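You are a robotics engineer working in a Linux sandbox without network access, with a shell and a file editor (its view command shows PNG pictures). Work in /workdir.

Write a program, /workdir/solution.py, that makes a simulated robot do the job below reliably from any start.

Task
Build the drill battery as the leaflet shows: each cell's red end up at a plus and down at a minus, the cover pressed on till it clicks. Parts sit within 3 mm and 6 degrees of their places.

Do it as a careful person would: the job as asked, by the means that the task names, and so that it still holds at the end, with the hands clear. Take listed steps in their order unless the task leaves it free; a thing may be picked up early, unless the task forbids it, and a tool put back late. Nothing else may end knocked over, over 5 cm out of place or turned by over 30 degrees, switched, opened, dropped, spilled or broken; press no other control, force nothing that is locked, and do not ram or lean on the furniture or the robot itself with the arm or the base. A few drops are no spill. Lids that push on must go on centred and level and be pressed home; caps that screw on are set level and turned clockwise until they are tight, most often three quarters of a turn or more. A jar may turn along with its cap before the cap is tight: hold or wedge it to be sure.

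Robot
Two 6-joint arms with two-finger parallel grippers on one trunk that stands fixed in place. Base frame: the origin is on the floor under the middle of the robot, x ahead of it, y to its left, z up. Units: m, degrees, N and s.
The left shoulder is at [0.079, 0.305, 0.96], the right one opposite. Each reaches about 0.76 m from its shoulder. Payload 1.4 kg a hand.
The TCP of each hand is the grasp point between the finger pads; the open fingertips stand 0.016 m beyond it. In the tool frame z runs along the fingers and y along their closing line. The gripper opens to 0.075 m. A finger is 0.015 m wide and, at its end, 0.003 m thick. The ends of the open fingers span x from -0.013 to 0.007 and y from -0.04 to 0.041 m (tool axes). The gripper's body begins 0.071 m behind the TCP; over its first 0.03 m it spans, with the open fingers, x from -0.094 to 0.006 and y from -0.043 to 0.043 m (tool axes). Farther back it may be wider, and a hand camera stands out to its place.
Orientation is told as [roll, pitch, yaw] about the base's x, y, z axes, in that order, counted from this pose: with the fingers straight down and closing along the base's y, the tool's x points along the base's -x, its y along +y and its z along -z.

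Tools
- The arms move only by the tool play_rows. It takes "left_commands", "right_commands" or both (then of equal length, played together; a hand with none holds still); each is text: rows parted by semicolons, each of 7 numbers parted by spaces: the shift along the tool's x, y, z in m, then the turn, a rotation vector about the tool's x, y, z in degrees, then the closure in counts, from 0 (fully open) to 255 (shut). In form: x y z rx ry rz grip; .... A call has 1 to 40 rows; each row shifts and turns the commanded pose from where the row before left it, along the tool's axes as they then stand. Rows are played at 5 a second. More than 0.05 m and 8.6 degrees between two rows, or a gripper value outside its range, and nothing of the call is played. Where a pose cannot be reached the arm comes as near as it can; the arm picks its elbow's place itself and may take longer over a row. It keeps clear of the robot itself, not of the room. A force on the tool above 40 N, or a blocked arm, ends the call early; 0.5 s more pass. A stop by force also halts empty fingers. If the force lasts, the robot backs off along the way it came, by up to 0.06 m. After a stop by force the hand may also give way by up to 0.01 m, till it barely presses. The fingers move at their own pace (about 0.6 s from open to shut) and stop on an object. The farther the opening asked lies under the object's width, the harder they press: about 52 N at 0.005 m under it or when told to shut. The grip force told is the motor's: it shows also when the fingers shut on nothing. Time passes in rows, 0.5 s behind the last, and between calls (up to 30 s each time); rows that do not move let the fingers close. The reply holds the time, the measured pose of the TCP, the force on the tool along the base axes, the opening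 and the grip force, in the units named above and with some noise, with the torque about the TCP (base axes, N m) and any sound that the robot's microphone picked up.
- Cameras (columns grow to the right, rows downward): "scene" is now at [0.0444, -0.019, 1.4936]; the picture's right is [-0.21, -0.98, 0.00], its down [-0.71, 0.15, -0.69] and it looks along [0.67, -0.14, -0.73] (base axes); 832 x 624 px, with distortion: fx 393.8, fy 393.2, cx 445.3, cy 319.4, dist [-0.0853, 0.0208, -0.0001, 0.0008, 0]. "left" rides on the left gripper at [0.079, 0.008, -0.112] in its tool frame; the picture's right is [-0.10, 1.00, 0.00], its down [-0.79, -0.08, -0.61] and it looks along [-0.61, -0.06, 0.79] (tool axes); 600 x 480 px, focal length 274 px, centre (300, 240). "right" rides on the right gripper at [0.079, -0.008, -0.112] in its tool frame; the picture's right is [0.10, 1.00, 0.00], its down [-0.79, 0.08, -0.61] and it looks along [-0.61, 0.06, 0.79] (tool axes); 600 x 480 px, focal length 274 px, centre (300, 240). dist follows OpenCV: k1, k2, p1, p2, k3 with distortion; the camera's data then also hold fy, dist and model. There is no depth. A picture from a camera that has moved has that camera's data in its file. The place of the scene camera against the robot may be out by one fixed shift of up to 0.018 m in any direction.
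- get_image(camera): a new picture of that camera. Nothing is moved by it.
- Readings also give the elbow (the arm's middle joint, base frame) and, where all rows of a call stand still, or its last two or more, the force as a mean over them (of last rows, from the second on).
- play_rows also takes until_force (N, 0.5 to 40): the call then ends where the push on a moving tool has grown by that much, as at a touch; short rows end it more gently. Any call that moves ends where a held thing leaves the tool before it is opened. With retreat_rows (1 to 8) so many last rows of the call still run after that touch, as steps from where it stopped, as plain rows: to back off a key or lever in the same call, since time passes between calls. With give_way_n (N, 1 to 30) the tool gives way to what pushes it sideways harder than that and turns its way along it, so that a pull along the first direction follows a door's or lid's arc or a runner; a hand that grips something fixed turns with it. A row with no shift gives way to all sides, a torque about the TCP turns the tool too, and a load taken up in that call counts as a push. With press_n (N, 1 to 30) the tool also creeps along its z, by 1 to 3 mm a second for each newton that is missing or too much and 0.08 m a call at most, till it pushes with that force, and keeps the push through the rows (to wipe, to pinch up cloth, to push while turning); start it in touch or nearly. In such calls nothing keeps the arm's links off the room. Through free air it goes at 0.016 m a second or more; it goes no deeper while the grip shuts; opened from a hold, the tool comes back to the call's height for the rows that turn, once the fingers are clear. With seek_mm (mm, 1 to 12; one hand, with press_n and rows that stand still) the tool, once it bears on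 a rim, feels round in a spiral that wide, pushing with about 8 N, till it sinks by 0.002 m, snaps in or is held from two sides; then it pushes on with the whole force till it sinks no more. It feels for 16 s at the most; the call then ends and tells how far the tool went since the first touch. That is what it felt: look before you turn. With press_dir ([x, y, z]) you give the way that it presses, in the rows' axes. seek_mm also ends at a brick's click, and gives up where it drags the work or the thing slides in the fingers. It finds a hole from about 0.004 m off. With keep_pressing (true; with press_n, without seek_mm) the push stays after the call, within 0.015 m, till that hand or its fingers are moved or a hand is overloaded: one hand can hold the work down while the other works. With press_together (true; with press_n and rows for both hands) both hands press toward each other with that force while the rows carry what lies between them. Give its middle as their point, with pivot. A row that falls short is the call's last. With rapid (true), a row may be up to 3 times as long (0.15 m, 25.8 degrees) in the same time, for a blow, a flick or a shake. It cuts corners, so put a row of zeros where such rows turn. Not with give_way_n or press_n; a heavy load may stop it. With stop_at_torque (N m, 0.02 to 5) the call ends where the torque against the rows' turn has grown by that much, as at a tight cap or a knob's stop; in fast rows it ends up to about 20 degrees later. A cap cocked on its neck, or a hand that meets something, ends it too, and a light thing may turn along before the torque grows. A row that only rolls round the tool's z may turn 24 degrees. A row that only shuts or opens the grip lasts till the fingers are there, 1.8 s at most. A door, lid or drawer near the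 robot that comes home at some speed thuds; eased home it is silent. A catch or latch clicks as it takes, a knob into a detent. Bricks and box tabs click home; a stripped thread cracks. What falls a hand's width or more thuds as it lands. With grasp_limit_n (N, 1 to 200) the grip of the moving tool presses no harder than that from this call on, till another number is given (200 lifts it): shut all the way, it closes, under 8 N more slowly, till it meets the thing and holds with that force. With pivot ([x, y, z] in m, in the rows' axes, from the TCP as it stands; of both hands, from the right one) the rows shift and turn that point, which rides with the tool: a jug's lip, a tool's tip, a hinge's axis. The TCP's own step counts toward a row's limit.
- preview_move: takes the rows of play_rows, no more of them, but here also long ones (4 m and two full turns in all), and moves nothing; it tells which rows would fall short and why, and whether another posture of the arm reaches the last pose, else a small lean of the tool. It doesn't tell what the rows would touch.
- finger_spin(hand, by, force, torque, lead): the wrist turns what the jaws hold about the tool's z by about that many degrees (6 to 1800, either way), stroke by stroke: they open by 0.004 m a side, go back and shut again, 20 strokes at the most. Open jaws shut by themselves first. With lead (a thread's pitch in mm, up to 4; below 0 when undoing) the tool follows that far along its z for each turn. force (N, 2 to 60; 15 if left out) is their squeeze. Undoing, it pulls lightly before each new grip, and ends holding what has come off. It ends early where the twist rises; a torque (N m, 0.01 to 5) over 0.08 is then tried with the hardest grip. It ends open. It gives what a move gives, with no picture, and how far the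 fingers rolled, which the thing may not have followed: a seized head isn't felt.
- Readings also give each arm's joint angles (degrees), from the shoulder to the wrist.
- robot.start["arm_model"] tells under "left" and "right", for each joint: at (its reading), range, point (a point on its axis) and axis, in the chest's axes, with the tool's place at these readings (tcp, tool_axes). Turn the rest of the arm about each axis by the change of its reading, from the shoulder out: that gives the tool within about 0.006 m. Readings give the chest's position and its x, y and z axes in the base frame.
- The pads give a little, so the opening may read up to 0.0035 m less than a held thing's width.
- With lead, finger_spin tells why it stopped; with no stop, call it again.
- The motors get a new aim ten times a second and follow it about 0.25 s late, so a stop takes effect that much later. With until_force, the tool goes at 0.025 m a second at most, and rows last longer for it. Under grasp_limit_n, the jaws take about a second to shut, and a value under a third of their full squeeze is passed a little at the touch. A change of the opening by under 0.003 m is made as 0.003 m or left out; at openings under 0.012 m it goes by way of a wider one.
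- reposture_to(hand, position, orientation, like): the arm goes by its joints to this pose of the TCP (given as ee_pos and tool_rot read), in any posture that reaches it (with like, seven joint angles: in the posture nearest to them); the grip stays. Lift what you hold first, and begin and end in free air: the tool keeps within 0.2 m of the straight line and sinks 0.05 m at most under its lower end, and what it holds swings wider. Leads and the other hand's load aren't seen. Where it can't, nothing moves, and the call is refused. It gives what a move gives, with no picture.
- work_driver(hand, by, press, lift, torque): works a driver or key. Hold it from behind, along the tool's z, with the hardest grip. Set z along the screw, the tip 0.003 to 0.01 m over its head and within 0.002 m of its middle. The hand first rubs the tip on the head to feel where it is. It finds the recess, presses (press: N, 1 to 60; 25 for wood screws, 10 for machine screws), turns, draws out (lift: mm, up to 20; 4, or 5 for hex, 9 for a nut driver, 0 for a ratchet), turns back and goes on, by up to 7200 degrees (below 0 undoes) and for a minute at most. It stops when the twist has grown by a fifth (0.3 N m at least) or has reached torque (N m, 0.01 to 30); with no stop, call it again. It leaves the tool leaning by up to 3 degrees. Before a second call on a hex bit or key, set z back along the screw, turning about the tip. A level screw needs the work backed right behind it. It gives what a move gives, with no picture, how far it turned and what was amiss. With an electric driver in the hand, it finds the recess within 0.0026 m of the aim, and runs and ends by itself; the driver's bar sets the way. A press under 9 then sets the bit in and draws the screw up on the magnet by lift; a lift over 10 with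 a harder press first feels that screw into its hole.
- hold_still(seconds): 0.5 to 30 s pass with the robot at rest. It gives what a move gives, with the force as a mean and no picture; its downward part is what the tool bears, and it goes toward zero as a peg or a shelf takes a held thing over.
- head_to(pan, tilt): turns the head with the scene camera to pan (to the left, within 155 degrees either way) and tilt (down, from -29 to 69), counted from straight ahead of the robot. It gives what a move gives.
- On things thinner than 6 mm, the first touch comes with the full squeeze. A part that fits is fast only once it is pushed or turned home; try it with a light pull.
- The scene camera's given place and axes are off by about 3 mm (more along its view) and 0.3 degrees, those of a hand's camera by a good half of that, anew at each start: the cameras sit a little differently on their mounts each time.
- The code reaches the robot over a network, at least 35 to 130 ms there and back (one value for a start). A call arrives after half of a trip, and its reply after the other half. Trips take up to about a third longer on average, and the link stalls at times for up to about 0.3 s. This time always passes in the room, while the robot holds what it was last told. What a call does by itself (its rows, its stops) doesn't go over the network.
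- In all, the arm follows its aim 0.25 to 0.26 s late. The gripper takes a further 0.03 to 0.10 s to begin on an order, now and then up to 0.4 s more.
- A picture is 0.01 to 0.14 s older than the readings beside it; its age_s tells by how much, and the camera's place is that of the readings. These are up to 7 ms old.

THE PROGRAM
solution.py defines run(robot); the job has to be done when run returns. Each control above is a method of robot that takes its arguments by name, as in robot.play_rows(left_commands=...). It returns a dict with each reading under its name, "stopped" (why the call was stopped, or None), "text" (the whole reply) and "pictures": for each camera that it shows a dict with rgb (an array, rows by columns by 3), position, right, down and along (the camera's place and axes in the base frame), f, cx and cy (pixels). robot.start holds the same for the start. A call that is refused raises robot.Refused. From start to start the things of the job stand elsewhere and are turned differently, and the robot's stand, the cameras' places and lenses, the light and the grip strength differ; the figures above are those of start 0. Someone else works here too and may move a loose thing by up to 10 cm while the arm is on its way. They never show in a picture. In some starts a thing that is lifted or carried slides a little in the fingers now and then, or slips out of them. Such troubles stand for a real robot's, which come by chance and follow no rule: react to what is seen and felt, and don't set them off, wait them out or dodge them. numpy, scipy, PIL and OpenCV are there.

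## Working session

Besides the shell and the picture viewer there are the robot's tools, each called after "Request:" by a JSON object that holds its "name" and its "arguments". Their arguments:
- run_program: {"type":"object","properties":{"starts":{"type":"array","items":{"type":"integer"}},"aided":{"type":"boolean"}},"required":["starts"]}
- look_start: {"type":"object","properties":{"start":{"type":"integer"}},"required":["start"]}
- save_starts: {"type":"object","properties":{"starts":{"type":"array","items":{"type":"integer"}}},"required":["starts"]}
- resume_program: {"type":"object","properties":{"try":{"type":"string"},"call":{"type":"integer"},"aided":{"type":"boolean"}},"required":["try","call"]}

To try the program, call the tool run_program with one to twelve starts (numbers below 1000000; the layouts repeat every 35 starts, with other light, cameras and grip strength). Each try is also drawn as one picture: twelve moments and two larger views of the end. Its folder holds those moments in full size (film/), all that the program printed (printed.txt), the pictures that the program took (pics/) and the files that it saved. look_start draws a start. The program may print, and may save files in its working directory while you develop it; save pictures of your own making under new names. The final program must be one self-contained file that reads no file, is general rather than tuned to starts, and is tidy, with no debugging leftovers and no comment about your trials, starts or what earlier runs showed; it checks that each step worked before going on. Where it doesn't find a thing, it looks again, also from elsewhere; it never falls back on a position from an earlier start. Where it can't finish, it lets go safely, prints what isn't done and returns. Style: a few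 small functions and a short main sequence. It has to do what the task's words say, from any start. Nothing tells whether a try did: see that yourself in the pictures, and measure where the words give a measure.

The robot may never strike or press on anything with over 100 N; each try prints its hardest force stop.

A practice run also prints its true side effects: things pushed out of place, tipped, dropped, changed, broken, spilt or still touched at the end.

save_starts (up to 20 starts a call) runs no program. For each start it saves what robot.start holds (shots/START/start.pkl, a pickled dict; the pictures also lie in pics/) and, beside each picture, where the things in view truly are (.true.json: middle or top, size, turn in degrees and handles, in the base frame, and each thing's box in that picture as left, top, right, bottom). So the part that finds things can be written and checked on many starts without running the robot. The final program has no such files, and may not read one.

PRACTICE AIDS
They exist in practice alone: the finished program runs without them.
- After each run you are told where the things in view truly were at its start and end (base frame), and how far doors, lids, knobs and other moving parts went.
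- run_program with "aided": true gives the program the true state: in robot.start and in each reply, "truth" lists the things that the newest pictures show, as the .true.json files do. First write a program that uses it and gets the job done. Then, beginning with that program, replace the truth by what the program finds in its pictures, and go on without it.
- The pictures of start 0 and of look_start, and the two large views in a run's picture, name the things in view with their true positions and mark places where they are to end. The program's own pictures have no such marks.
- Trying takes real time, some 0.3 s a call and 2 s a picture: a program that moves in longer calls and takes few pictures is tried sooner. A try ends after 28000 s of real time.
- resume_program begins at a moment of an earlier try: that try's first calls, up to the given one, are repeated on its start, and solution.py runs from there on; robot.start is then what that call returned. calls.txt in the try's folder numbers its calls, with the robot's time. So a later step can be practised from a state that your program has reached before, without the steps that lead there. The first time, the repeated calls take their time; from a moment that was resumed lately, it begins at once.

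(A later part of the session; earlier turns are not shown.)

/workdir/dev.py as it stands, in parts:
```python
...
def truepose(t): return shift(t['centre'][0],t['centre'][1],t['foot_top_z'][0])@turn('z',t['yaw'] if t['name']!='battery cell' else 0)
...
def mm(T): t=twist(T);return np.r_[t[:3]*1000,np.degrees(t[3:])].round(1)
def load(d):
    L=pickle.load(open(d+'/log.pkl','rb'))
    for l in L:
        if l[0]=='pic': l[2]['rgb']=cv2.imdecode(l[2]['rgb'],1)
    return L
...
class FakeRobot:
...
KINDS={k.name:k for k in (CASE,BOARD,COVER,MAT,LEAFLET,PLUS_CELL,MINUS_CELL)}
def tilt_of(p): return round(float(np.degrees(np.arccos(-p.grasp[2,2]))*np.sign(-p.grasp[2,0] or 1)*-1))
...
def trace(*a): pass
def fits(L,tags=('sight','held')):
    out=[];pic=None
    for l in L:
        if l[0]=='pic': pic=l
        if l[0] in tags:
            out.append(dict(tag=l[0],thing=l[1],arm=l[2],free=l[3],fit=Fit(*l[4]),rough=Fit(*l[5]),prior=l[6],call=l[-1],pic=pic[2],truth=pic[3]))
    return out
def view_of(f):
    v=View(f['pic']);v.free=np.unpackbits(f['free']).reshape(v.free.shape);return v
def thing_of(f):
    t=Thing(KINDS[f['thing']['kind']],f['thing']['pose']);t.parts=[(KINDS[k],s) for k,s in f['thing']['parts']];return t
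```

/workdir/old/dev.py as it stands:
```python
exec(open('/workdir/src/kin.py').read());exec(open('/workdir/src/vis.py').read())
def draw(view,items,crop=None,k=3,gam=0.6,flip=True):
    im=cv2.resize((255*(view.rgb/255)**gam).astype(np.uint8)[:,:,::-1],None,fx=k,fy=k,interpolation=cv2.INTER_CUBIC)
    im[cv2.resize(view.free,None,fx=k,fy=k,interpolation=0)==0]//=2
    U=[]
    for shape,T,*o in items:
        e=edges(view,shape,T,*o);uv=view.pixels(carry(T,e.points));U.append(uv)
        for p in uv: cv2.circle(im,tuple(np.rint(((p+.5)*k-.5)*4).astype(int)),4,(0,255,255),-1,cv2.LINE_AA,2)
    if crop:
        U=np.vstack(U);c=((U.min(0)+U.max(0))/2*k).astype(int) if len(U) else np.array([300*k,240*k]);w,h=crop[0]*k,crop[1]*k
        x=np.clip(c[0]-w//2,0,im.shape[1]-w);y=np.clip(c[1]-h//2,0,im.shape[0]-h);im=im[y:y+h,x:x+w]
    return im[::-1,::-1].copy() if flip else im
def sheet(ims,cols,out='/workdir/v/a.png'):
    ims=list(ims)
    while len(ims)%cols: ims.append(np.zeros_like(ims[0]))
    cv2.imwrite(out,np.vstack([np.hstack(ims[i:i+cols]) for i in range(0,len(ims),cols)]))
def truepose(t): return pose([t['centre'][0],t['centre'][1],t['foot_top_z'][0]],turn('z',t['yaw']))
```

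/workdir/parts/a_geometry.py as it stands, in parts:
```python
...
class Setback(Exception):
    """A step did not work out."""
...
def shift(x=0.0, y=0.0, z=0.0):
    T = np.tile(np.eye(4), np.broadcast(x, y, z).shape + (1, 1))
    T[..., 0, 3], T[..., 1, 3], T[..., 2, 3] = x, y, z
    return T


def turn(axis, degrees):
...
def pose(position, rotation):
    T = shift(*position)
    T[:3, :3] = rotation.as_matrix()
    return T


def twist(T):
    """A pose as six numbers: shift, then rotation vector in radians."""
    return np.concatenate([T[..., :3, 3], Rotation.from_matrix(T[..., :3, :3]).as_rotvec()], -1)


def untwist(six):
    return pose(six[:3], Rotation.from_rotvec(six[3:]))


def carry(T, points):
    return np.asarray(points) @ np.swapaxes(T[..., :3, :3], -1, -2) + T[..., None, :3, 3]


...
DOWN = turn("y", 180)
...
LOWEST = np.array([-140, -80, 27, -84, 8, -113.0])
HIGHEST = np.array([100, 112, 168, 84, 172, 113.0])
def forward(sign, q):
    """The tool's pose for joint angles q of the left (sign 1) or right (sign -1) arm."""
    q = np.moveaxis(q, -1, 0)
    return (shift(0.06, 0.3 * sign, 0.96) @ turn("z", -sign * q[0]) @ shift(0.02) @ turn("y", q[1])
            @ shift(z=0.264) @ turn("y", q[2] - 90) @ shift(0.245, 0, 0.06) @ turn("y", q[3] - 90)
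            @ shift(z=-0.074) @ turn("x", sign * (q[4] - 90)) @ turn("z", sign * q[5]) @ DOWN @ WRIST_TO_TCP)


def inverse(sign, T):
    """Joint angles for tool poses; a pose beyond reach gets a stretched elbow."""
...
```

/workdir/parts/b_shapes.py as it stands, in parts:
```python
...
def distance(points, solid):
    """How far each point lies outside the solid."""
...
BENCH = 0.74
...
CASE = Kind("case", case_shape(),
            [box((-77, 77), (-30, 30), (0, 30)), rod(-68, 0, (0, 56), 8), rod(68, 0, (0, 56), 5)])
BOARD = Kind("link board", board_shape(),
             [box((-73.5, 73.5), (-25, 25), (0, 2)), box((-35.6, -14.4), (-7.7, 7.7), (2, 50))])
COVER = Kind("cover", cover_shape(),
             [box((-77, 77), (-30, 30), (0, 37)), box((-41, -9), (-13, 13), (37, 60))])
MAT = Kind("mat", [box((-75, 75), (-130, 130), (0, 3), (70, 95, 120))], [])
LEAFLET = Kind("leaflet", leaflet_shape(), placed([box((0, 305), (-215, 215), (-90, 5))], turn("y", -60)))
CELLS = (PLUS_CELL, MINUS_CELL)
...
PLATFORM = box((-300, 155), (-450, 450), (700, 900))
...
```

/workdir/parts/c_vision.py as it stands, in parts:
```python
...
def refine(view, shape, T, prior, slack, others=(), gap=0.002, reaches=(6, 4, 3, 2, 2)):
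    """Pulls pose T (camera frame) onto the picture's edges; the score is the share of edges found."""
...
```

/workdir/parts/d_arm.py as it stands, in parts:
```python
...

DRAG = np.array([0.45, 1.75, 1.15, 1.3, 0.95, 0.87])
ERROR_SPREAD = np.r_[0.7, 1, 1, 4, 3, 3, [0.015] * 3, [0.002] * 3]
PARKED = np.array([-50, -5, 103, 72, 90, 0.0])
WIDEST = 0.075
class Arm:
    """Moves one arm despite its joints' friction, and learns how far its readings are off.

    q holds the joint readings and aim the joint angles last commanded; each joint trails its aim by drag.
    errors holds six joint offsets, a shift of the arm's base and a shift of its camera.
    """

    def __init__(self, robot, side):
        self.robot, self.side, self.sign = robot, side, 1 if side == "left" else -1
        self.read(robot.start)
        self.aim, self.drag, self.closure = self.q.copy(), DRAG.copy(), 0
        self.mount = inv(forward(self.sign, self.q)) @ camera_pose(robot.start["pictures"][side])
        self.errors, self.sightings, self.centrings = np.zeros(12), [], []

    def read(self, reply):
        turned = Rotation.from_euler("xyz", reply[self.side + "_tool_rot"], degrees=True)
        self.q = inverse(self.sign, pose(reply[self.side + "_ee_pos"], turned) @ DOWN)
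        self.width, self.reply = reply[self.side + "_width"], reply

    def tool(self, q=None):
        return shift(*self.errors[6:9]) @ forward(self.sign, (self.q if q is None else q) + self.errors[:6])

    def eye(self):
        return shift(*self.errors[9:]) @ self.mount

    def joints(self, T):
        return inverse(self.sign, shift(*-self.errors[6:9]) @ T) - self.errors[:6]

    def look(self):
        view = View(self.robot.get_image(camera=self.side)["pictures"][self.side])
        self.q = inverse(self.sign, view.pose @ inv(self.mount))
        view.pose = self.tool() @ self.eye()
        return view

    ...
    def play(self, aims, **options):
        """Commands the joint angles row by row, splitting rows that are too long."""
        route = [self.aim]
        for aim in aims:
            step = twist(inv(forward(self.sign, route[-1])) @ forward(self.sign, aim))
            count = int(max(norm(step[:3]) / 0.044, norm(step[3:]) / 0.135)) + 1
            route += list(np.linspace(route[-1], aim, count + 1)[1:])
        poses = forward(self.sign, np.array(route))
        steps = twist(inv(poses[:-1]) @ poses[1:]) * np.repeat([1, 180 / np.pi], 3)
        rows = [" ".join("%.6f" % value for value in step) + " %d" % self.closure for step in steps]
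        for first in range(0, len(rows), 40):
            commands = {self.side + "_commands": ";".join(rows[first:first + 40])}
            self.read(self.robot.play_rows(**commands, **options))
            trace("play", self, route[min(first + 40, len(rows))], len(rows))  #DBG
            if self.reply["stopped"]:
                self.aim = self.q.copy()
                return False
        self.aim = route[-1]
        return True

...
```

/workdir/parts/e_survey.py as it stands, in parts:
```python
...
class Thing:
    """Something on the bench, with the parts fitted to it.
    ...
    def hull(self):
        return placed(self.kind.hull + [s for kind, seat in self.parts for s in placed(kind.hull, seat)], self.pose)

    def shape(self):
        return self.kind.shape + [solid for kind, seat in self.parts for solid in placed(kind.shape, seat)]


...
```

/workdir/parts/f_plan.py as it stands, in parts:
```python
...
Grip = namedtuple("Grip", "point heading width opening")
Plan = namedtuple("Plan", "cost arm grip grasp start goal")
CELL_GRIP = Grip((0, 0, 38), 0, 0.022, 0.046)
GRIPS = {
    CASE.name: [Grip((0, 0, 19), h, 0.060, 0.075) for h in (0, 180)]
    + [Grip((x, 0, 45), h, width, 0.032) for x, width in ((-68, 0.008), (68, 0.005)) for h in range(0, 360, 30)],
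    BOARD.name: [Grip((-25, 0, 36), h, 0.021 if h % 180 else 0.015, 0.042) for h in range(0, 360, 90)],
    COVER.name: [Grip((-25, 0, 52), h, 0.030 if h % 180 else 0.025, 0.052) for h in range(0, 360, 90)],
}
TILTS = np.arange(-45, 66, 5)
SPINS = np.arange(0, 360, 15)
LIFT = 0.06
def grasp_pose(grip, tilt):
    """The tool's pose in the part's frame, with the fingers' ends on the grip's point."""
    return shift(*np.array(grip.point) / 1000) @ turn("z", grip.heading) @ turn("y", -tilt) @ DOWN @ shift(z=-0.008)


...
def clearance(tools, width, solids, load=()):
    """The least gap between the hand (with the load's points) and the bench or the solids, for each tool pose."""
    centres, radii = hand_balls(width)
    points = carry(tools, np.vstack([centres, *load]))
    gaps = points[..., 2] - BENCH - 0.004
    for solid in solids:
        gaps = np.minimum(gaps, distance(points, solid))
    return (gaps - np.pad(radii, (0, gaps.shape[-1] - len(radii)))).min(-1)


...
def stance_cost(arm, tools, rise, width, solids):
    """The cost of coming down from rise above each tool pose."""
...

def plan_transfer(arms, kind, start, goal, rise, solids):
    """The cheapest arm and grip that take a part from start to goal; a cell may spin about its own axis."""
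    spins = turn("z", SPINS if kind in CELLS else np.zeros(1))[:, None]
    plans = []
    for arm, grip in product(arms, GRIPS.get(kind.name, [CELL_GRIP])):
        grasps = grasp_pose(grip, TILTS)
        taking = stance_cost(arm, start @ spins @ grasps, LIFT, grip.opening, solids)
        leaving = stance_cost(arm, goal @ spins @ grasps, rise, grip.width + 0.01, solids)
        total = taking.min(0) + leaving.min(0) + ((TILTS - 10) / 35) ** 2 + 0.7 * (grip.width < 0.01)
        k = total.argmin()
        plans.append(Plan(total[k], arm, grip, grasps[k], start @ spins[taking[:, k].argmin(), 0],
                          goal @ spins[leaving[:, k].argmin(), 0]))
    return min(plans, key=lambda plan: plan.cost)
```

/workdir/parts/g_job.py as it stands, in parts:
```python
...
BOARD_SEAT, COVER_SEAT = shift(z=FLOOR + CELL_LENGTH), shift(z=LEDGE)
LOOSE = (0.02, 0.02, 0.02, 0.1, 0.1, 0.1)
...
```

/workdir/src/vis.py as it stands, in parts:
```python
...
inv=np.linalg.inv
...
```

View /workdir/v/a.png

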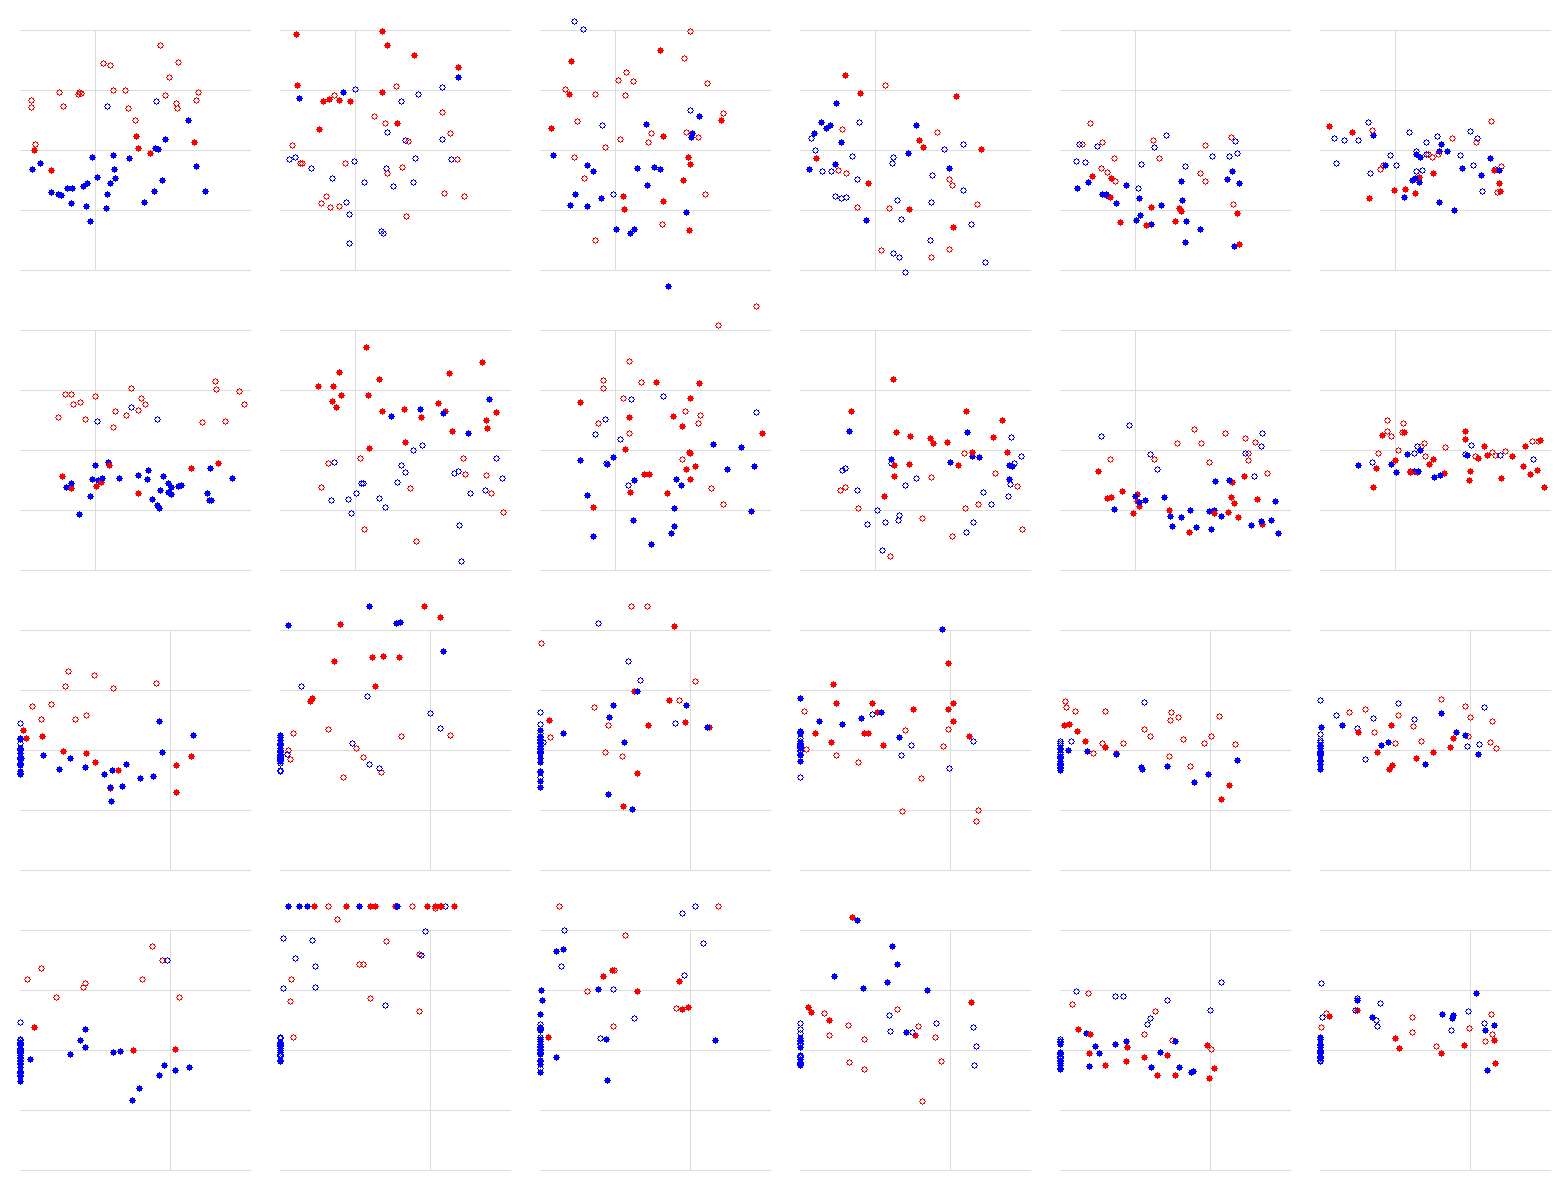

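```bash
cd /workdir && cat > t13.py <<'E'
from dev import *
P=[l for l in load('runs/013_start8') if l[0]=='pulse']
mode=np.array([l[1] for l in P]);s,step,q,way,lead,p=(np.array([l[k] for l in P]) for k in range(2,8));t=np.linspace(-1,1,len(P))
for m in (0,1):
  for j in range(6):
    k=(mode==m)&(abs(step[:,j])>0.6);y=(q-s-step)[k,j];one=np.ones(k.sum())
    out=[]
    for X in (np.c_[one,way[k,j]],np.c_[one,way[k,j],t[k],q[k,j]-q[:,j].mean()],np.c_[one,way[k],],np.c_[one,way[k],step[k][:,[1,2,3]],step[k,j],t[k]]):
        b=np.linalg.lstsq(X,y,rcond=None)[0];out.append(round(float(np.sqrt(((y-X@b)**2).sum()/(len(y)-X.shape[1]))),2))
    print(m,'J',j+1,out,b.round(2))
# flex from stuck joints
for j in range(6):
    k=(mode>1)&(step[:,j]==0);x=((p-q)-lead)[k,j];y=(q-s)[k,j]
    b=np.polyfit(x,y,1);print('J',j+1,'stuck slope',b.round(3),'res',(y-np.polyval(b,x)).std().round(3),'dq mean toward release',(y*np.sign(way[k,j])).mean().round(2))
E
python t13.py
```

```text
0 J 1 [0.19, 0.16, 0.18, 0.16] [-0.36  0.01  0.01 -0.   -0.01  0.    0.   -0.02 -0.03  0.01  0.1  -0.16]
0 J 2 [0.35, 0.29, 0.31, 0.28] [ 0.33  0.06  0.07 -0.1  -0.03 -0.07  0.05  0.07  0.18 -0.01  0.07  0.13]
0 J 3 [0.42, 0.36, 0.44, 0.41] [-0.23  0.02 -0.07 -0.07 -0.12  0.02  0.    0.05  0.03  0.07  0.03 -0.36]
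0 J 4 [0.39, 0.39, 0.35, 0.34] [ 0.21  0.02  0.02  0.03 -0.07  0.07 -0.03  0.1   0.11 -0.05 -0.05  0.16]
0 J 5 [0.16, 0.15, 0.15, 0.14] [-0.2  -0.07  0.   -0.1  -0.01 -0.15  0.02 -0.04  0.05 -0.   -0.08 -0.09]
0 J 6 [0.16, 0.15, 0.15, 0.16] [-0.08 -0.01  0.   -0.04 -0.   -0.04 -0.07  0.    0.01 -0.01 -0.02 -0.07]
1 J 1 [0.11, 0.09, 0.11, 0.09] [-0.32  0.01 -0.    0.02 -0.   -0.02  0.01  0.   -0.01  0.01  0.01 -0.11]
1 J 2 [0.21, 0.2, 0.21, 0.19] [ 0.33 -0.02  0.11  0.1  -0.13  0.04  0.03 -0.02 -0.06  0.07 -0.02  0.11]
1 J 3 [0.38, 0.28, 0.37, 0.3] [-0.22  0.06 -0.13 -0.01  0.18 -0.06 -0.08  0.09  0.04 -0.09  0.04 -0.3 ]
1 J 4 [0.23, 0.2, 0.22, 0.21] [ 0.2  -0.03  0.14  0.07 -0.18  0.06  0.04 -0.07 -0.05  0.    0.    0.12]
1 J 5 [0.12, 0.12, 0.12, 0.12] [-0.25  0.01 -0.01  0.06 -0.02 -0.19  0.01  0.03 -0.02  0.02 -0.03 -0.07]
1 J 6 [0.12, 0.12, 0.11, 0.11] [-0.06  0.04  0.05  0.04 -0.01 -0.01  0.01 -0.01 -0.03  0.01 -0.03 -0.04]
J 1 stuck slope [ 0.152 -0.057] res 0.077 dq mean toward release -0.04
J 2 stuck slope [0.015 0.017] res 0.063 dq mean toward release -0.01
J 3 stuck slope [-0.043 -0.011] res 0.133 dq mean toward release 0.02
J 4 stuck slope [-0.049  0.017] res 0.108 dq mean toward release 0.02
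J 5 stuck slope [ 0.085 -0.039] res 0.061 dq mean toward release -0.05
J 6 stuck slope [ 0.01  -0.009] res 0.061 dq mean toward release -0.01
```

```bash
cd /workdir && cat > t10.py <<'E'
from dev import *
d=sys.argv[1];L=load(d);way={'left':np.zeros(6),'right':np.zeros(6)};W={}
for l in L:
    if l[0]=='play':
        lead=(l[3]-l[2])/DRAG;way[l[1]]=np.where(abs(lead)>0.5,np.sign(lead),way[l[1]])
    if l[0]=='sight': W[l[-1]]=way[l[2]['side']].copy()
A=fits(L)
for side,sg in(('right',-1),('left',1)):
    F=[f for f in A if f['thing']['kind']=='case' and f['tag']=='sight' and f['arm']['side']==side and f['fit'].score>.4]
    q=np.array([f['arm']['q'] for f in F]);E=F[0]['arm']['mount'];u=np.array([W[f['call']] for f in F])
    K=np.median([truepose(t) for f in F for t in f['truth'] if t['name']=='battery case'],0)
    t0=time.time()
    for name in('old','cells'):
        X=np.array([f['fit'].pose if name=='old' else refine(view_of(f),thing_of(f).shape(),f['rough'].pose,f['prior'],LOOSE).pose for f in F])
        def res(x,raw=False):
            T=shift(*x[6:9]/1000)@forward(sg,q+x[:6]+x[9:15]*u)@E@X
            r=twist(inv(K)@T)*[1000,1000,1000,57.3,57.3,57.3]
            return r if raw else np.r_[np.arcsinh(r/[.7,.7,.7,.4,.4,.4]).ravel(),x/10]
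        s=least_squares(res,np.zeros(15));print(side,name,len(F),res(s.x,1).std(0).round(2),s.x[9:].round(2))
    print((time.time()-t0)/len(F));print(np.c_[[f['call'] for f in F],res(s.x,1)].round(1)[::2])
E
python t10.py runs/011_start8
```

```text
right old 31 [0.62 1.37 1.17 0.48 0.49 0.21] [-0.08 -0.06  0.   -0.05 -0.1  -0.11]
right cells 31 [0.63 1.43 1.05 0.5  0.45 0.21] [-0.09 -0.06 -0.01 -0.07 -0.09 -0.1 ]
0.23413485096346948
[[  8.    0.6   0.5   1.   -0.3  -0.1   0.2]
 [ 21.    0.2  -2.2  -0.3  -0.1   0.9  -0.4]
 [ 32.   -0.1  -1.7  -0.   -0.1   1.2  -0.2]
 [ 45.    0.1  -0.3  -0.2  -0.9   0.6  -0. ]
 [ 51.   -1.    0.9   0.2   0.7  -0.    0.3]
 [ 64.   -0.1  -0.4  -0.6  -0.7  -0.    0.1]
 [ 70.   -1.4  -0.9  -0.3  -0.7   0.7   0.1]
 [ 85.   -0.4  -0.1   0.5  -0.   -0.1  -0.1]
 [ 93.   -0.2   1.4   0.2   0.2   0.1  -0.3]
 [105.    0.3  -0.9  -0.2   0.2  -0.3   0.2]
 [110.    0.9   0.4  -0.5   0.1  -0.1  -0.1]
 [114.   -0.6  -0.7  -0.3   0.1  -0.    0.2]
 [118.    0.4   1.7   0.4  -0.1  -0.2   0. ]
 [124.    0.7   0.7   0.5   0.7  -0.4   0.3]
 [166.    0.6   0.9   2.8   0.8  -0.1  -0.2]
 [173.    0.4   1.9   3.1   0.4  -0.2  -0.2]]
left old 23 [1.16 0.4  1.21 0.38 0.4  0.36] [-0.08 -0.05 -0.02 -0.   -0.03 -0.05]
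left cells 23 [1.   0.31 0.48 0.31 0.27 0.32] [-0.07 -0.05 -0.02 -0.    0.05 -0.02]
0.3819780971692956
[[129.    1.4   0.8  -0.1  -0.2  -0.4  -0.4]
 [146.   -0.5   0.2  -0.3   0.4  -0.1  -0. ]
 [152.   -0.1  -0.2  -0.2  -0.4  -0.6  -0.4]
 [189.    0.7  -0.5   0.1   0.3   0.1  -0.1]
 [200.    0.4  -0.6  -0.4   0.5   0.1  -0.1]
 [212.    0.1  -0.1   0.3   0.6   0.    0. ]
 [226.    0.4   0.2   0.6  -0.3  -0.1  -0.2]
 [232.    1.   -0.2   0.9   0.1  -0.1  -0.2]
 [247.    0.2  -0.2   0.1  -0.1   0.2  -0.1]
 [261.   -1.2   0.   -0.5  -0.4   0.4   0.5]
 [268.   -0.3   0.7  -0.5   0.2  -0.    0.6]
 [279.   -0.5   0.    0.3  -0.2   0.2   0.7]]
```

```bash
cd /workdir && cat > t14.py <<'E'
from dev import *
for d in('runs/013_start8','runs/012_start3','runs/011_start8'):
  for side,sg in(('right',-1),('left',1)):
    P=[l for l in load(d) if l[0]=='play' and l[1]==side]
    if len(P)<30: continue
    X=[];Y=[]
    for _,_,q,aim,F,M,_,c in P:
        T=forward(sg,q+np.eye(7,6,-1)*1e-3);J=np.c_[T[1:,:3,3]-T[0,:3,3],Rotation.from_matrix(T[1:,:3,:3]@T[0,:3,:3].T).as_rotvec()]/np.radians(1e-3)
        Y.append(J@np.r_[F,M]);X.append(np.radians(aim-q))
    X,Y=np.array(X),np.array(Y)
    B=[np.polyfit(X[:,j],Y[:,j],1) for j in range(6)]
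    print(d,side,np.round([b[0] for b in B],1),np.round([b[1] for b in B],2),'res deg',np.degrees([(Y[:,j]-np.polyval(B[j],X[:,j])).std()/abs(B[j][0]) for j in range(6)]).round(2))
print([l for l in load('runs/011_start8') if l[0]=='play'][20][4:7])
E
python t14.py; grep -h TEXT runs/011_start8/notes.txt | head -3
```

```text
runs/013_start8 right [ -44.9   10.4 -111.3   -5.    -4.7   -7.7] [ 0.23  0.18  0.34 -0.36  0.03 -0.02] res deg [ 0.36  6.38  0.7  20.67  1.75  1.12]
runs/012_start3 right [ 11.5  12.3  -5.6 -14.6  -3.1   1.6] [ 0.02  0.56  0.84  0.67  0.01 -0.  ] res deg [ 1.77  5.46 18.62  5.46  2.04  5.07]
runs/011_start8 right [-36.5 -28.1 -90.    6.3  -5.2  -7.8] [ 0.01  0.27  0.32  0.16 -0.01  0.02] res deg [ 0.43  2.4   0.71 11.29  1.57  0.89]
runs/011_start8 left [-33.8 -26.1 -68.1   9.9  -0.8  -5.8] [ 0.04 -0.22 -0.11 -0.23 -0.03  0.02] res deg [ 0.74  3.05  1.32  8.2  11.59  1.67]
([-6.4, -2.5, -1.7], [-0.01, -0.03, 0.04], None)
```

```bash
cd /workdir && cat > t14.py <<'E'
from dev import *
for d in('runs/013_start8','runs/011_start8'):
    sg=-1;P=[l for l in load(d) if l[0]=='play' and l[1]=='right']
    Js=[];X=[];W=[]
    for _,_,q,aim,F,M,_,c in P:
        T=forward(sg,q+np.eye(7,6,-1)*1e-3);Js.append(np.c_[T[1:,:3,3]-T[0,:3,3],Rotation.from_matrix(T[1:,:3,:3]@T[0,:3,:3].T).as_rotvec()]/np.radians(1e-3))
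        X.append(np.radians(aim-q));W.append(np.r_[F,M])
    Js,X,W=map(np.array,(Js,X,W))
    tau=np.einsum('nij,nj->ni',Js,W)
    B=np.linalg.lstsq(np.c_[X,np.ones(len(X))],tau,rcond=None)[0];print(d);print(B.T.round(1),(tau-np.c_[X,np.ones(len(X))]@B).std(0).round(2),tau.std(0).round(2))
    for name in('full','pos'):
        A=np.array([inv(J)[:3] if name=='full' else np.linalg.pinv(J[:,:3]) for J in Js])
        D=np.concatenate([A*X[:,None,:],A],2).reshape(-1,12);b=np.linalg.lstsq(D,W[:,:3].ravel(),rcond=None)[0]
        print(name,b[:6].round(1),(W[:,:3].ravel()-D@b).std().round(2),W[:,:3].std().round(2))
E
python t14.py
```

```text
runs/013_start8
[[-43.8   2.4  -2.1   0.3   0.8  -0.6   0.3]
 [  4.5  -3.3 -63.6  -1.    1.7  -5.5   0.4]
 [ 12.4  41.9 -93.9  -5.1   2.8  -7.2   0.5]
 [  8.1  45.  -60.6  -7.8   2.1  -5.    0.4]
 [ 16.6  -0.8   0.3  -0.   -5.5   2.   -0.1]
 [ -3.1   3.7  -4.4  -0.9   0.3  -6.7   0.1]] [0.27 0.57 0.97 0.69 0.09 0.07] [0.39 1.19 2.29 1.79 0.17 0.19]
full [-42.1 -43.3 -31.3  -0.4  -2.2  -5.8] 1.79 4.43
pos [ -49.7  -46.1 -173.9   -5.1    6.1  -40.8] 2.68 4.43
runs/011_start8
[[ -40.3    4.2   -4.4    0.5    2.2   -3.     0. ]
 [  23.8  -12.7  -73.6   -1.7    3.6   -8.1    0.3]
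 [  46.    32.1 -107.8   -1.2    6.8   -7.5    0.2]
 [  31.9   36.9  -68.7   -6.7    5.    -6.6    0.1]
 [  16.4   -1.8    0.3   -0.5   -5.7    2.9    0. ]
 [  -0.1    2.8   -2.6    0.6    0.4   -7.5    0. ]] [0.25 0.54 0.78 0.55 0.11 0.1 ] [0.33 1.36 1.75 1.24 0.16 0.16]
full [-41.  -42.9 -34.1 -12.7   4.7  -8.4] 1.46 3.51
pos [ -41.8  -48.9 -166.9  -36.4   -0.9 -118.1] 2.02 3.51
```

```bash
cd /workdir && python - <<'E'
s=open('parts/d_arm.py').read()
s=s.replace("DRAG = np.array([0.45, 1.75, 1.15, 1.3, 0.95, 0.87])\n","""DRAG = np.array([0.6, 1.75, 1.15, 1.5, 1.2, 0.98])
BACKLASH = np.array([0.16, 0.08, 0.03, 0.05, 0.11, 0.08])
LEAST_STEP = np.array([0.2, 0.55, 0.45, 0.15, 0.12, 0.12])
SCATTER = np.array([0.13, 0.3, 0.3, 0.17, 0.13, 0.13])
STIFFNESS = np.radians([80, 80, 80, 10, 10, 10])
""")
s=s.replace("q holds the joint readings and aim the joint angles last commanded; each joint trails its aim by drag.",
"q holds the joint angles, way the sense in which each joint last moved, and aim the angles last commanded;\n    each joint trails its aim by drag.")
s=s.replace('''        self.read(robot.start)
        self.aim, self.drag, self.closure = self.q.copy(), DRAG.copy(), 0
''','''        self.way, self.drag, self.closure = np.zeros(6), DRAG.copy(), 0
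        self.read(robot.start)
        self.aim = self.q.copy()
''')
s=s.replace('''turned) @ DOWN)
''','''turned) @ DOWN) - self.way * BACKLASH
''').replace("inverse(self.sign, view.pose @ inv(self.mount))","inverse(self.sign, view.pose @ inv(self.mount)) - self.way * BACKLASH")
a=s.index('            if self.reply["stopped"]:')
s=s[:a]+'''            self.aim = route[min(first + 40, len(rows))]
            if self.reply["stopped"]:
                self.aim = self.q.copy()
                raise Setback("the %s arm stopped: %s" % (self.side, self.reply["stopped"]))

    def follow(self, path, kick=0.0, doubt=1.3):
        """Moves along joint angles, leading each joint by its drag; misses under doubt teach the drag."""
        start, aims = self.q, []
        moving = np.abs(path - start).max(0) > 0.1
        for before, after in zip([start, *path], path):
            self.way = np.where(moving & (after != before), np.sign(after - before), self.way)
            aims.append(np.where(moving, after + self.way * self.drag, start + 0.5 * self.way * self.drag))
        self.play([aims[0] + kick * moving * self.way * self.drag, *aims[1:], aims[-1]])
        slid = self.way * (self.q - [start, *path][-min(len(path) + 1, 5)]) > 0.4
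        excess = (path[-1] - self.q) * slid
        trace("follow", self, start, path[-1], self.way * moving, slid)  #DBG
        if np.abs((path[-1] - self.q) * moving).max() < doubt:
            self.aim = self.aim - 0.45 * excess
            self.drag = (self.drag + 0.15 * self.way * excess.clip(-0.5, 0.5)).clip(0.5 * DRAG, 1.8 * DRAG)

    def glide(self, goal, pace=0.012, doubt=1.3):
        """Moves the tool straight to the goal, by pace metres a row at most."""
        here = self.tool()
        step = twist(inv(here) @ goal)
        count = int(max(norm(step[:3]), 0.2 * norm(step[3:])) / pace) + 1
        line = np.array([here @ untwist(step * k / count) for k in range(1, count + 1)])
        self.follow(self.joints(line).clip(LOWEST - 2, HIGHEST + 2), doubt=doubt)

    def settle(self, goal, held, weights, tolerance):
        """Nudges as few joints as will do, till the held frame lies within tolerance of the goal."""
        kick = np.array([0.2, 0.1, 0.1, 0.2, 0.2, 0.2])
        for attempt in range(7):
            misses = twist(inv(goal) @ self.tool(self.q + np.eye(7, 6, -1) * 0.1) @ held) * weights
            trace("settle", self, misses[0])  #DBG
            if norm(misses[0]) < tolerance * (1 + attempt / 8):
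                return
            slopes, choices = (misses[1:] - misses[0]).T / 0.1, []
            for used in map(np.array, list(product((0, 1), repeat=6))[1:]):
                lever = slopes * used
                step = -np.linalg.solve(lever.T @ lever + np.eye(6) * 1e-8, lever.T @ misses[0])
                step = np.sign(step) * np.maximum(np.abs(step), LEAST_STEP) * used
                choices.append((norm(misses[0] + slopes @ step) ** 2 + norm(SCATTER * lever) ** 2, step))
            start, step = self.q, min(choices, key=lambda choice: choice[0])[1]
            self.follow(np.array([start + step]), kick)
            kick += 0.12 * ((self.q - start) * step < 0.3 * step ** 2)

    def push(self, point, force):
        """Bears down with force newtons on a point fixed to the tool, by offsetting the soft joints' aims."""
        heights = (self.tool(self.q + np.eye(7, 6, -1) * 0.1) @ [*point, 1])[:, 2]
        offset = force * (heights[0] - heights[1:]) / np.radians(0.1) / STIFFNESS
        self.way = np.sign(offset)
        aim = self.q + offset + np.clip(offset, -self.drag, self.drag)
        self.play([*np.linspace(self.aim, aim, 5)[1:], aim, aim])

    def set_opening(self, opening):
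        self.closure = int(round(255 * (1 - min(opening, WIDEST) / WIDEST)))

    def grip(self, opening):
        self.set_opening(opening)
        self.play([self.q + 0.5 * self.way * self.drag] * 2)
'''
open('parts/d_arm.py','w').write(s)

s=open('parts/f_plan.py').read()
s=s.replace('''    BOARD.name: [Grip((-25, 0, 36), h, 0.021 if h % 180 else 0.015, 0.042) for h in range(0, 360, 90)],
    COVER.name: [Grip((-25, 0, 52), h, 0.030 if h % 180 else 0.025, 0.052) for h in range(0, 360, 90)],
''','''    BOARD.name: [Grip((-25, 0, 36), h, 0.021, 0.044) for h in (90, 270)],
    COVER.name: [Grip((-25, 0, 52), h, 0.032, 0.054) for h in (90, 270)],
''')
a=s.index('def plan_transfer')
s=s[:a]+'''def spun(kind, poses):
    """The poses, and for a cell also each of them turned about its own axis."""
    return (np.reshape(poses, (-1, 1, 4, 4)) @ turn("z", SPINS if kind in CELLS else np.zeros(1))).reshape(-1, 4, 4)


def plan_transfers(arms, kind, start, goals, rise, solids):
    """For each goal, the cheapest arm and grip that take a part there from start."""
    starts, plans = spun(kind, start), [Plan(np.inf, None, None, None, start, goal) for goal in goals]
    for arm, grip in product(arms, GRIPS.get(kind.name, [CELL_GRIP])):
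        taking = stance_cost(arm, starts[:, None] @ grasp_pose(grip, TILTS), LIFT, grip.opening, solids)
        able = np.isfinite(taking.min(0))
        if not able.any():
            continue
        taking, grasps = taking[:, able], grasp_pose(grip, TILTS[able])
        total = (stance_cost(arm, goals[:, None] @ grasps, rise, grip.width + 0.01, solids) + taking.min(0)
                 + ((TILTS[able] - 10) / 35) ** 2 + 0.7 * (grip.width < 0.01))
        for n, k in enumerate(total.argmin(1)):
            if total[n, k] < plans[n].cost:
                plans[n] = Plan(total[n, k], arm, grip, grasps[k], starts[taking[:, k].argmin()], goals[n])
    return plans


def costs(plans):
    return np.array([plan.cost for plan in plans])


def cheapest(plans):
    return plans[costs(plans).argmin()]
'''
s=s.replace('''    gaps = points[..., 2] - BENCH - 0.004
    for solid in solids:
        gaps = np.minimum(gaps, distance(points, solid))
    return (gaps - np.pad(radii, (0, gaps.shape[-1] - len(radii)))).min(-1)''','''    gaps = points[..., 2] - BENCH - 0.004
    for solid in solids:
        near = distance(tools[..., :3, 3], solid) < 0.2
        gaps[near] = np.minimum(gaps[near], distance(points[near], solid))
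    return (gaps - np.pad(radii, (0, gaps.shape[-1] - len(radii)))).min(-1)''')
open('parts/f_plan.py','w').write(s)
E
cat t4.py | head -14; cat > t4.py <<'E'
from dev import *
W=pickle.load(open('v/worlds.pkl','rb'));print(type(W),type(list(W.values())[0]) if isinstance(W,dict) else W[0]);print(list(W.items())[0] if isinstance(W,dict) else '')
E
python t4.py | head -8 | cut -c1-300
```

```text
from dev import *
W=pickle.load(open('v/worlds.pkl','rb'));R=FakeRobot();arms=[Arm(R,s) for s in('left','right')]
f=lambda p:'%s%.1f/%d'%(p.arm.side[0],p.cost,tilt_of(p))
for s,w in W.items():
    T=[Thing(KINDS[n],p) for n,p in w];g=lambda K:[t for t in T if t.kind is K][0]
    case,board,cover,mat=g(CASE),g(BOARD),g(COVER),g(MAT);t0=time.time()
    sol=lambda *ex:[PLATFORM]+[h for t in T if t not in ex for h in t.hull()]
    def rate(C,full):
        cells=[t for t in T if t.kind in CELLS]
        b=plan_transfer(arms,BOARD,board.pose,C@shift(z=.046),.04,sol(board,case,*cells) if full else [])
        c=plan_transfer(arms,COVER,cover.pose,C@shift(z=.0225),.09,sol(cover,case,board,*cells) if full else [])
        return b,c
    b,c=rate(case.pose,1);line='%d stay %s %s'%(s,f(b),f(c))
    best=[]
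<class 'dict'> <class 'list'>
(0, [('leaflet', array([[ 0.9999,  0.011 ,  0.    ,  0.7017],
       [-0.011 ,  0.9999,  0.    , -0.0809],
       [ 0.    ,  0.    ,  1.    ,  0.74  ],
       [ 0.    ,  0.    ,  0.    ,  1.    ]])), ('case', array([[ 0.0621, -0.9981,  0.    ,  0.5129],
       [ 0.9981,  0.0621,  0.    , -0.0933],
       [ 0.    ,  0.    ,  1.    ,  0.743 ],
       [ 0.    ,  0.    ,  0.    ,  1.    ]])), ('link board', array([[ 0.4372, -0.8994,  0.    ,  0.4321],
```

```bash
cd /workdir && cat > t4.py <<'E'
from dev import *
W=pickle.load(open('v/worlds.pkl','rb'));R=FakeRobot();arms=[Arm(R,s) for s in('left','right')]
f=lambda p:'%s%.1f/%d'%(p.arm.side[0],p.cost,tilt_of(p)) if p.arm else '--'
def on_mat(mat,T): return (np.abs(carry(inv(mat.pose)@T,list(product((-.055,.055),(-.015,.015),[0])))[...,:2])<(.075,.13)).all((-1,-2))
for s,w in W.items():
    T=[Thing(KINDS[n],p) for n,p in w];g=lambda K:[t for t in T if t.kind is K][0]
    case,board,cover,mat,leaf=g(CASE),g(BOARD),g(COVER),g(MAT),g(LEAFLET);t0=time.time()
    sol=lambda *ex:[PLATFORM]+[h for t in T if t not in ex for h in t.hull()]
    cells=[t for t in T if t.kind in CELLS]
    spots=np.array([mat.pose@shift(x,y,.003)@turn('z',a) for x in(-.04,-.018,.005) for y in np.arange(-.06,.061,.03) for a in SPINS])
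    spots=np.r_[[case.pose],spots[on_mat(mat,spots)]]
    b=plan_transfers(arms,BOARD,board.pose,spots@BOARD_SEAT,.04,sol(board,case,*cells))
    c=plan_transfers(arms,COVER,cover.pose,spots@COVER_SEAT,.09,sol(cover,board,case,*cells))
    m=plan_transfers(arms,CASE,case.pose,spots,.05,sol(case))
    out=costs(b)+costs(c);tot=out+0.5*costs(m)+1;tot[0]=out[0]+1.5*(not on_mat(mat,case.pose));k=tot.argmin();j=out.argmin()
    d=lambda k:'%s %s %s %s'%(mm(inv(mat.pose)@spots[k])[[0,1,5]].round(),f(m[k])+(str(m[k].grip.point[0]) if m[k].arm else ''),f(b[k]),f(c[k]))
    print(s,'stay',f(b[0]),f(c[0]),on_mat(mat,case.pose),'| best',k>0,d(k),'| ideal',d(j),'%.1fs'%(time.time()-t0))
E
python t4.py
```

```text
0 stay l1.3/-45 r0.2/-20 True | best False [-55.  16.  88.] r0.8/-15-68 l1.3/-45 r0.2/-20 | ideal [-40.  60.  75.] r0.8/-15-68 l0.7/-35 r0.3/-25 1.4s
1 stay l1.0/5 -- False | best True [-40.  60.  75.] r1.1/-15-68 l0.2/-20 r0.3/-20 | ideal [-40.  60.  75.] r1.1/-15-68 l0.2/-20 r0.3/-20 2.4s
2 stay -- -- False | best True [-40. -60. 105.] l1.2/-2568 r0.2/-15 r0.1/-15 | ideal [-40. -60. 105.] l1.2/-2568 r0.2/-15 r0.1/-15 2.0s
3 stay r0.8/-35 -- True | best True [-18. -60.  45.] r1.4/-35-68 r0.5/-20 r1.9/5 | ideal [-18.  60.  -0.] r3.0/-55-68 l0.9/-35 r1.1/-40 1.0s
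4 stay l0.9/-30 r0.1/-15 False | best True [-18.  60.   0.] r0.8/-10-68 l0.6/-30 r0.4/-20 | ideal [-77.  24. -26.] r0.7/-10-68 l0.9/-30 r0.1/-15 2.5s
5 stay l1.1/-5 r0.2/-10 True | best False [ -6.  69. -70.] r0.7/-1068 l1.1/-5 r0.2/-10 | ideal [-18.  60.   0.] r0.8/-1568 l0.3/-10 r0.2/-10 5.2s
6 stay -- r1.7/10 False | best True [-40. -30. -75.] r1.2/-2568 l0.3/-20 r0.2/-20 | ideal [-40. -30. -75.] r1.2/-2568 l0.3/-20 r0.2/-20 2.8s
7 stay -- l0.6/-20 True | best True [-18. -60.   0.] l0.8/-15-68 l0.2/-15 r0.2/-15 | ideal [-18. -60.   0.] l0.8/-15-68 l0.2/-15 r0.2/-15 2.7s
8 stay l0.3/-25 r0.4/-15 False | best True [-40. -60. -75.] r0.8/-1068 r0.2/-15 r0.1/-15 | ideal [-40. -60. -75.] r0.8/-1068 r0.2/-15 r0.1/-15 3.2s
9 stay l0.2/-20 -- True | best True [-18. -30.  -0.] r0.8/-15-68 l0.3/-20 r0.4/-25 | ideal [-18. -30.  -0.] r0.8/-15-68 l0.3/-20 r0.4/-25 2.6s
11 stay -- -- True | best True [-18.  -0. 180.] r0.8/-1568 l2.1/-50 r2.3/-55 | ideal [-18.  -0. 180.] r0.8/-1568 l2.1/-50 r2.3/-55 0.8s
13 stay -- -- True | best True [-40.  60. 105.] l1.4/-25-68 l0.1/-15 l0.2/-20 | ideal [-40.  60.  75.] l2.8/-20-68 l0.1/-15 l0.1/-15 1.8s
14 stay r0.3/-5 r0.8/-10 True | best False [  29.   48. -121.] r0.7/-1068 r0.3/-5 r0.8/-10 | ideal [-40. -60. -75.] r0.8/-1068 r0.1/-5 r0.1/-5 4.6s
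15 stay l0.9/10 l1.1/-5 True | best False [  4.  68. 125.] l0.7/-1068 l0.9/10 l1.1/-5 | ideal [-18. -30. -45.] l1.2/-15-68 l0.7/10 r0.4/-5 7.7s
17 stay -- l1.0/-40 False | best True [-18.  60. -45.] l1.6/-3568 l1.1/5 l0.9/-30 | ideal [-18. -30.   0.] -- l0.6/-30 r1.1/-40 1.5s
18 stay -- l0.9/-15 True | best True [-40.  60. 105.] r1.1/-10-68 l0.6/5 r0.2/-10 | ideal [-40.  60. 105.] r1.1/-10-68 l0.6/5 r0.2/-10 5.1s
19 stay r0.3/-20 -- True | best True [-18. -60.  30.] r0.8/-15-68 r0.3/-10 r0.6/0 | ideal [-18.  60.  -0.] r0.9/-15-68 l0.5/-25 r0.3/-20 2.3s
```

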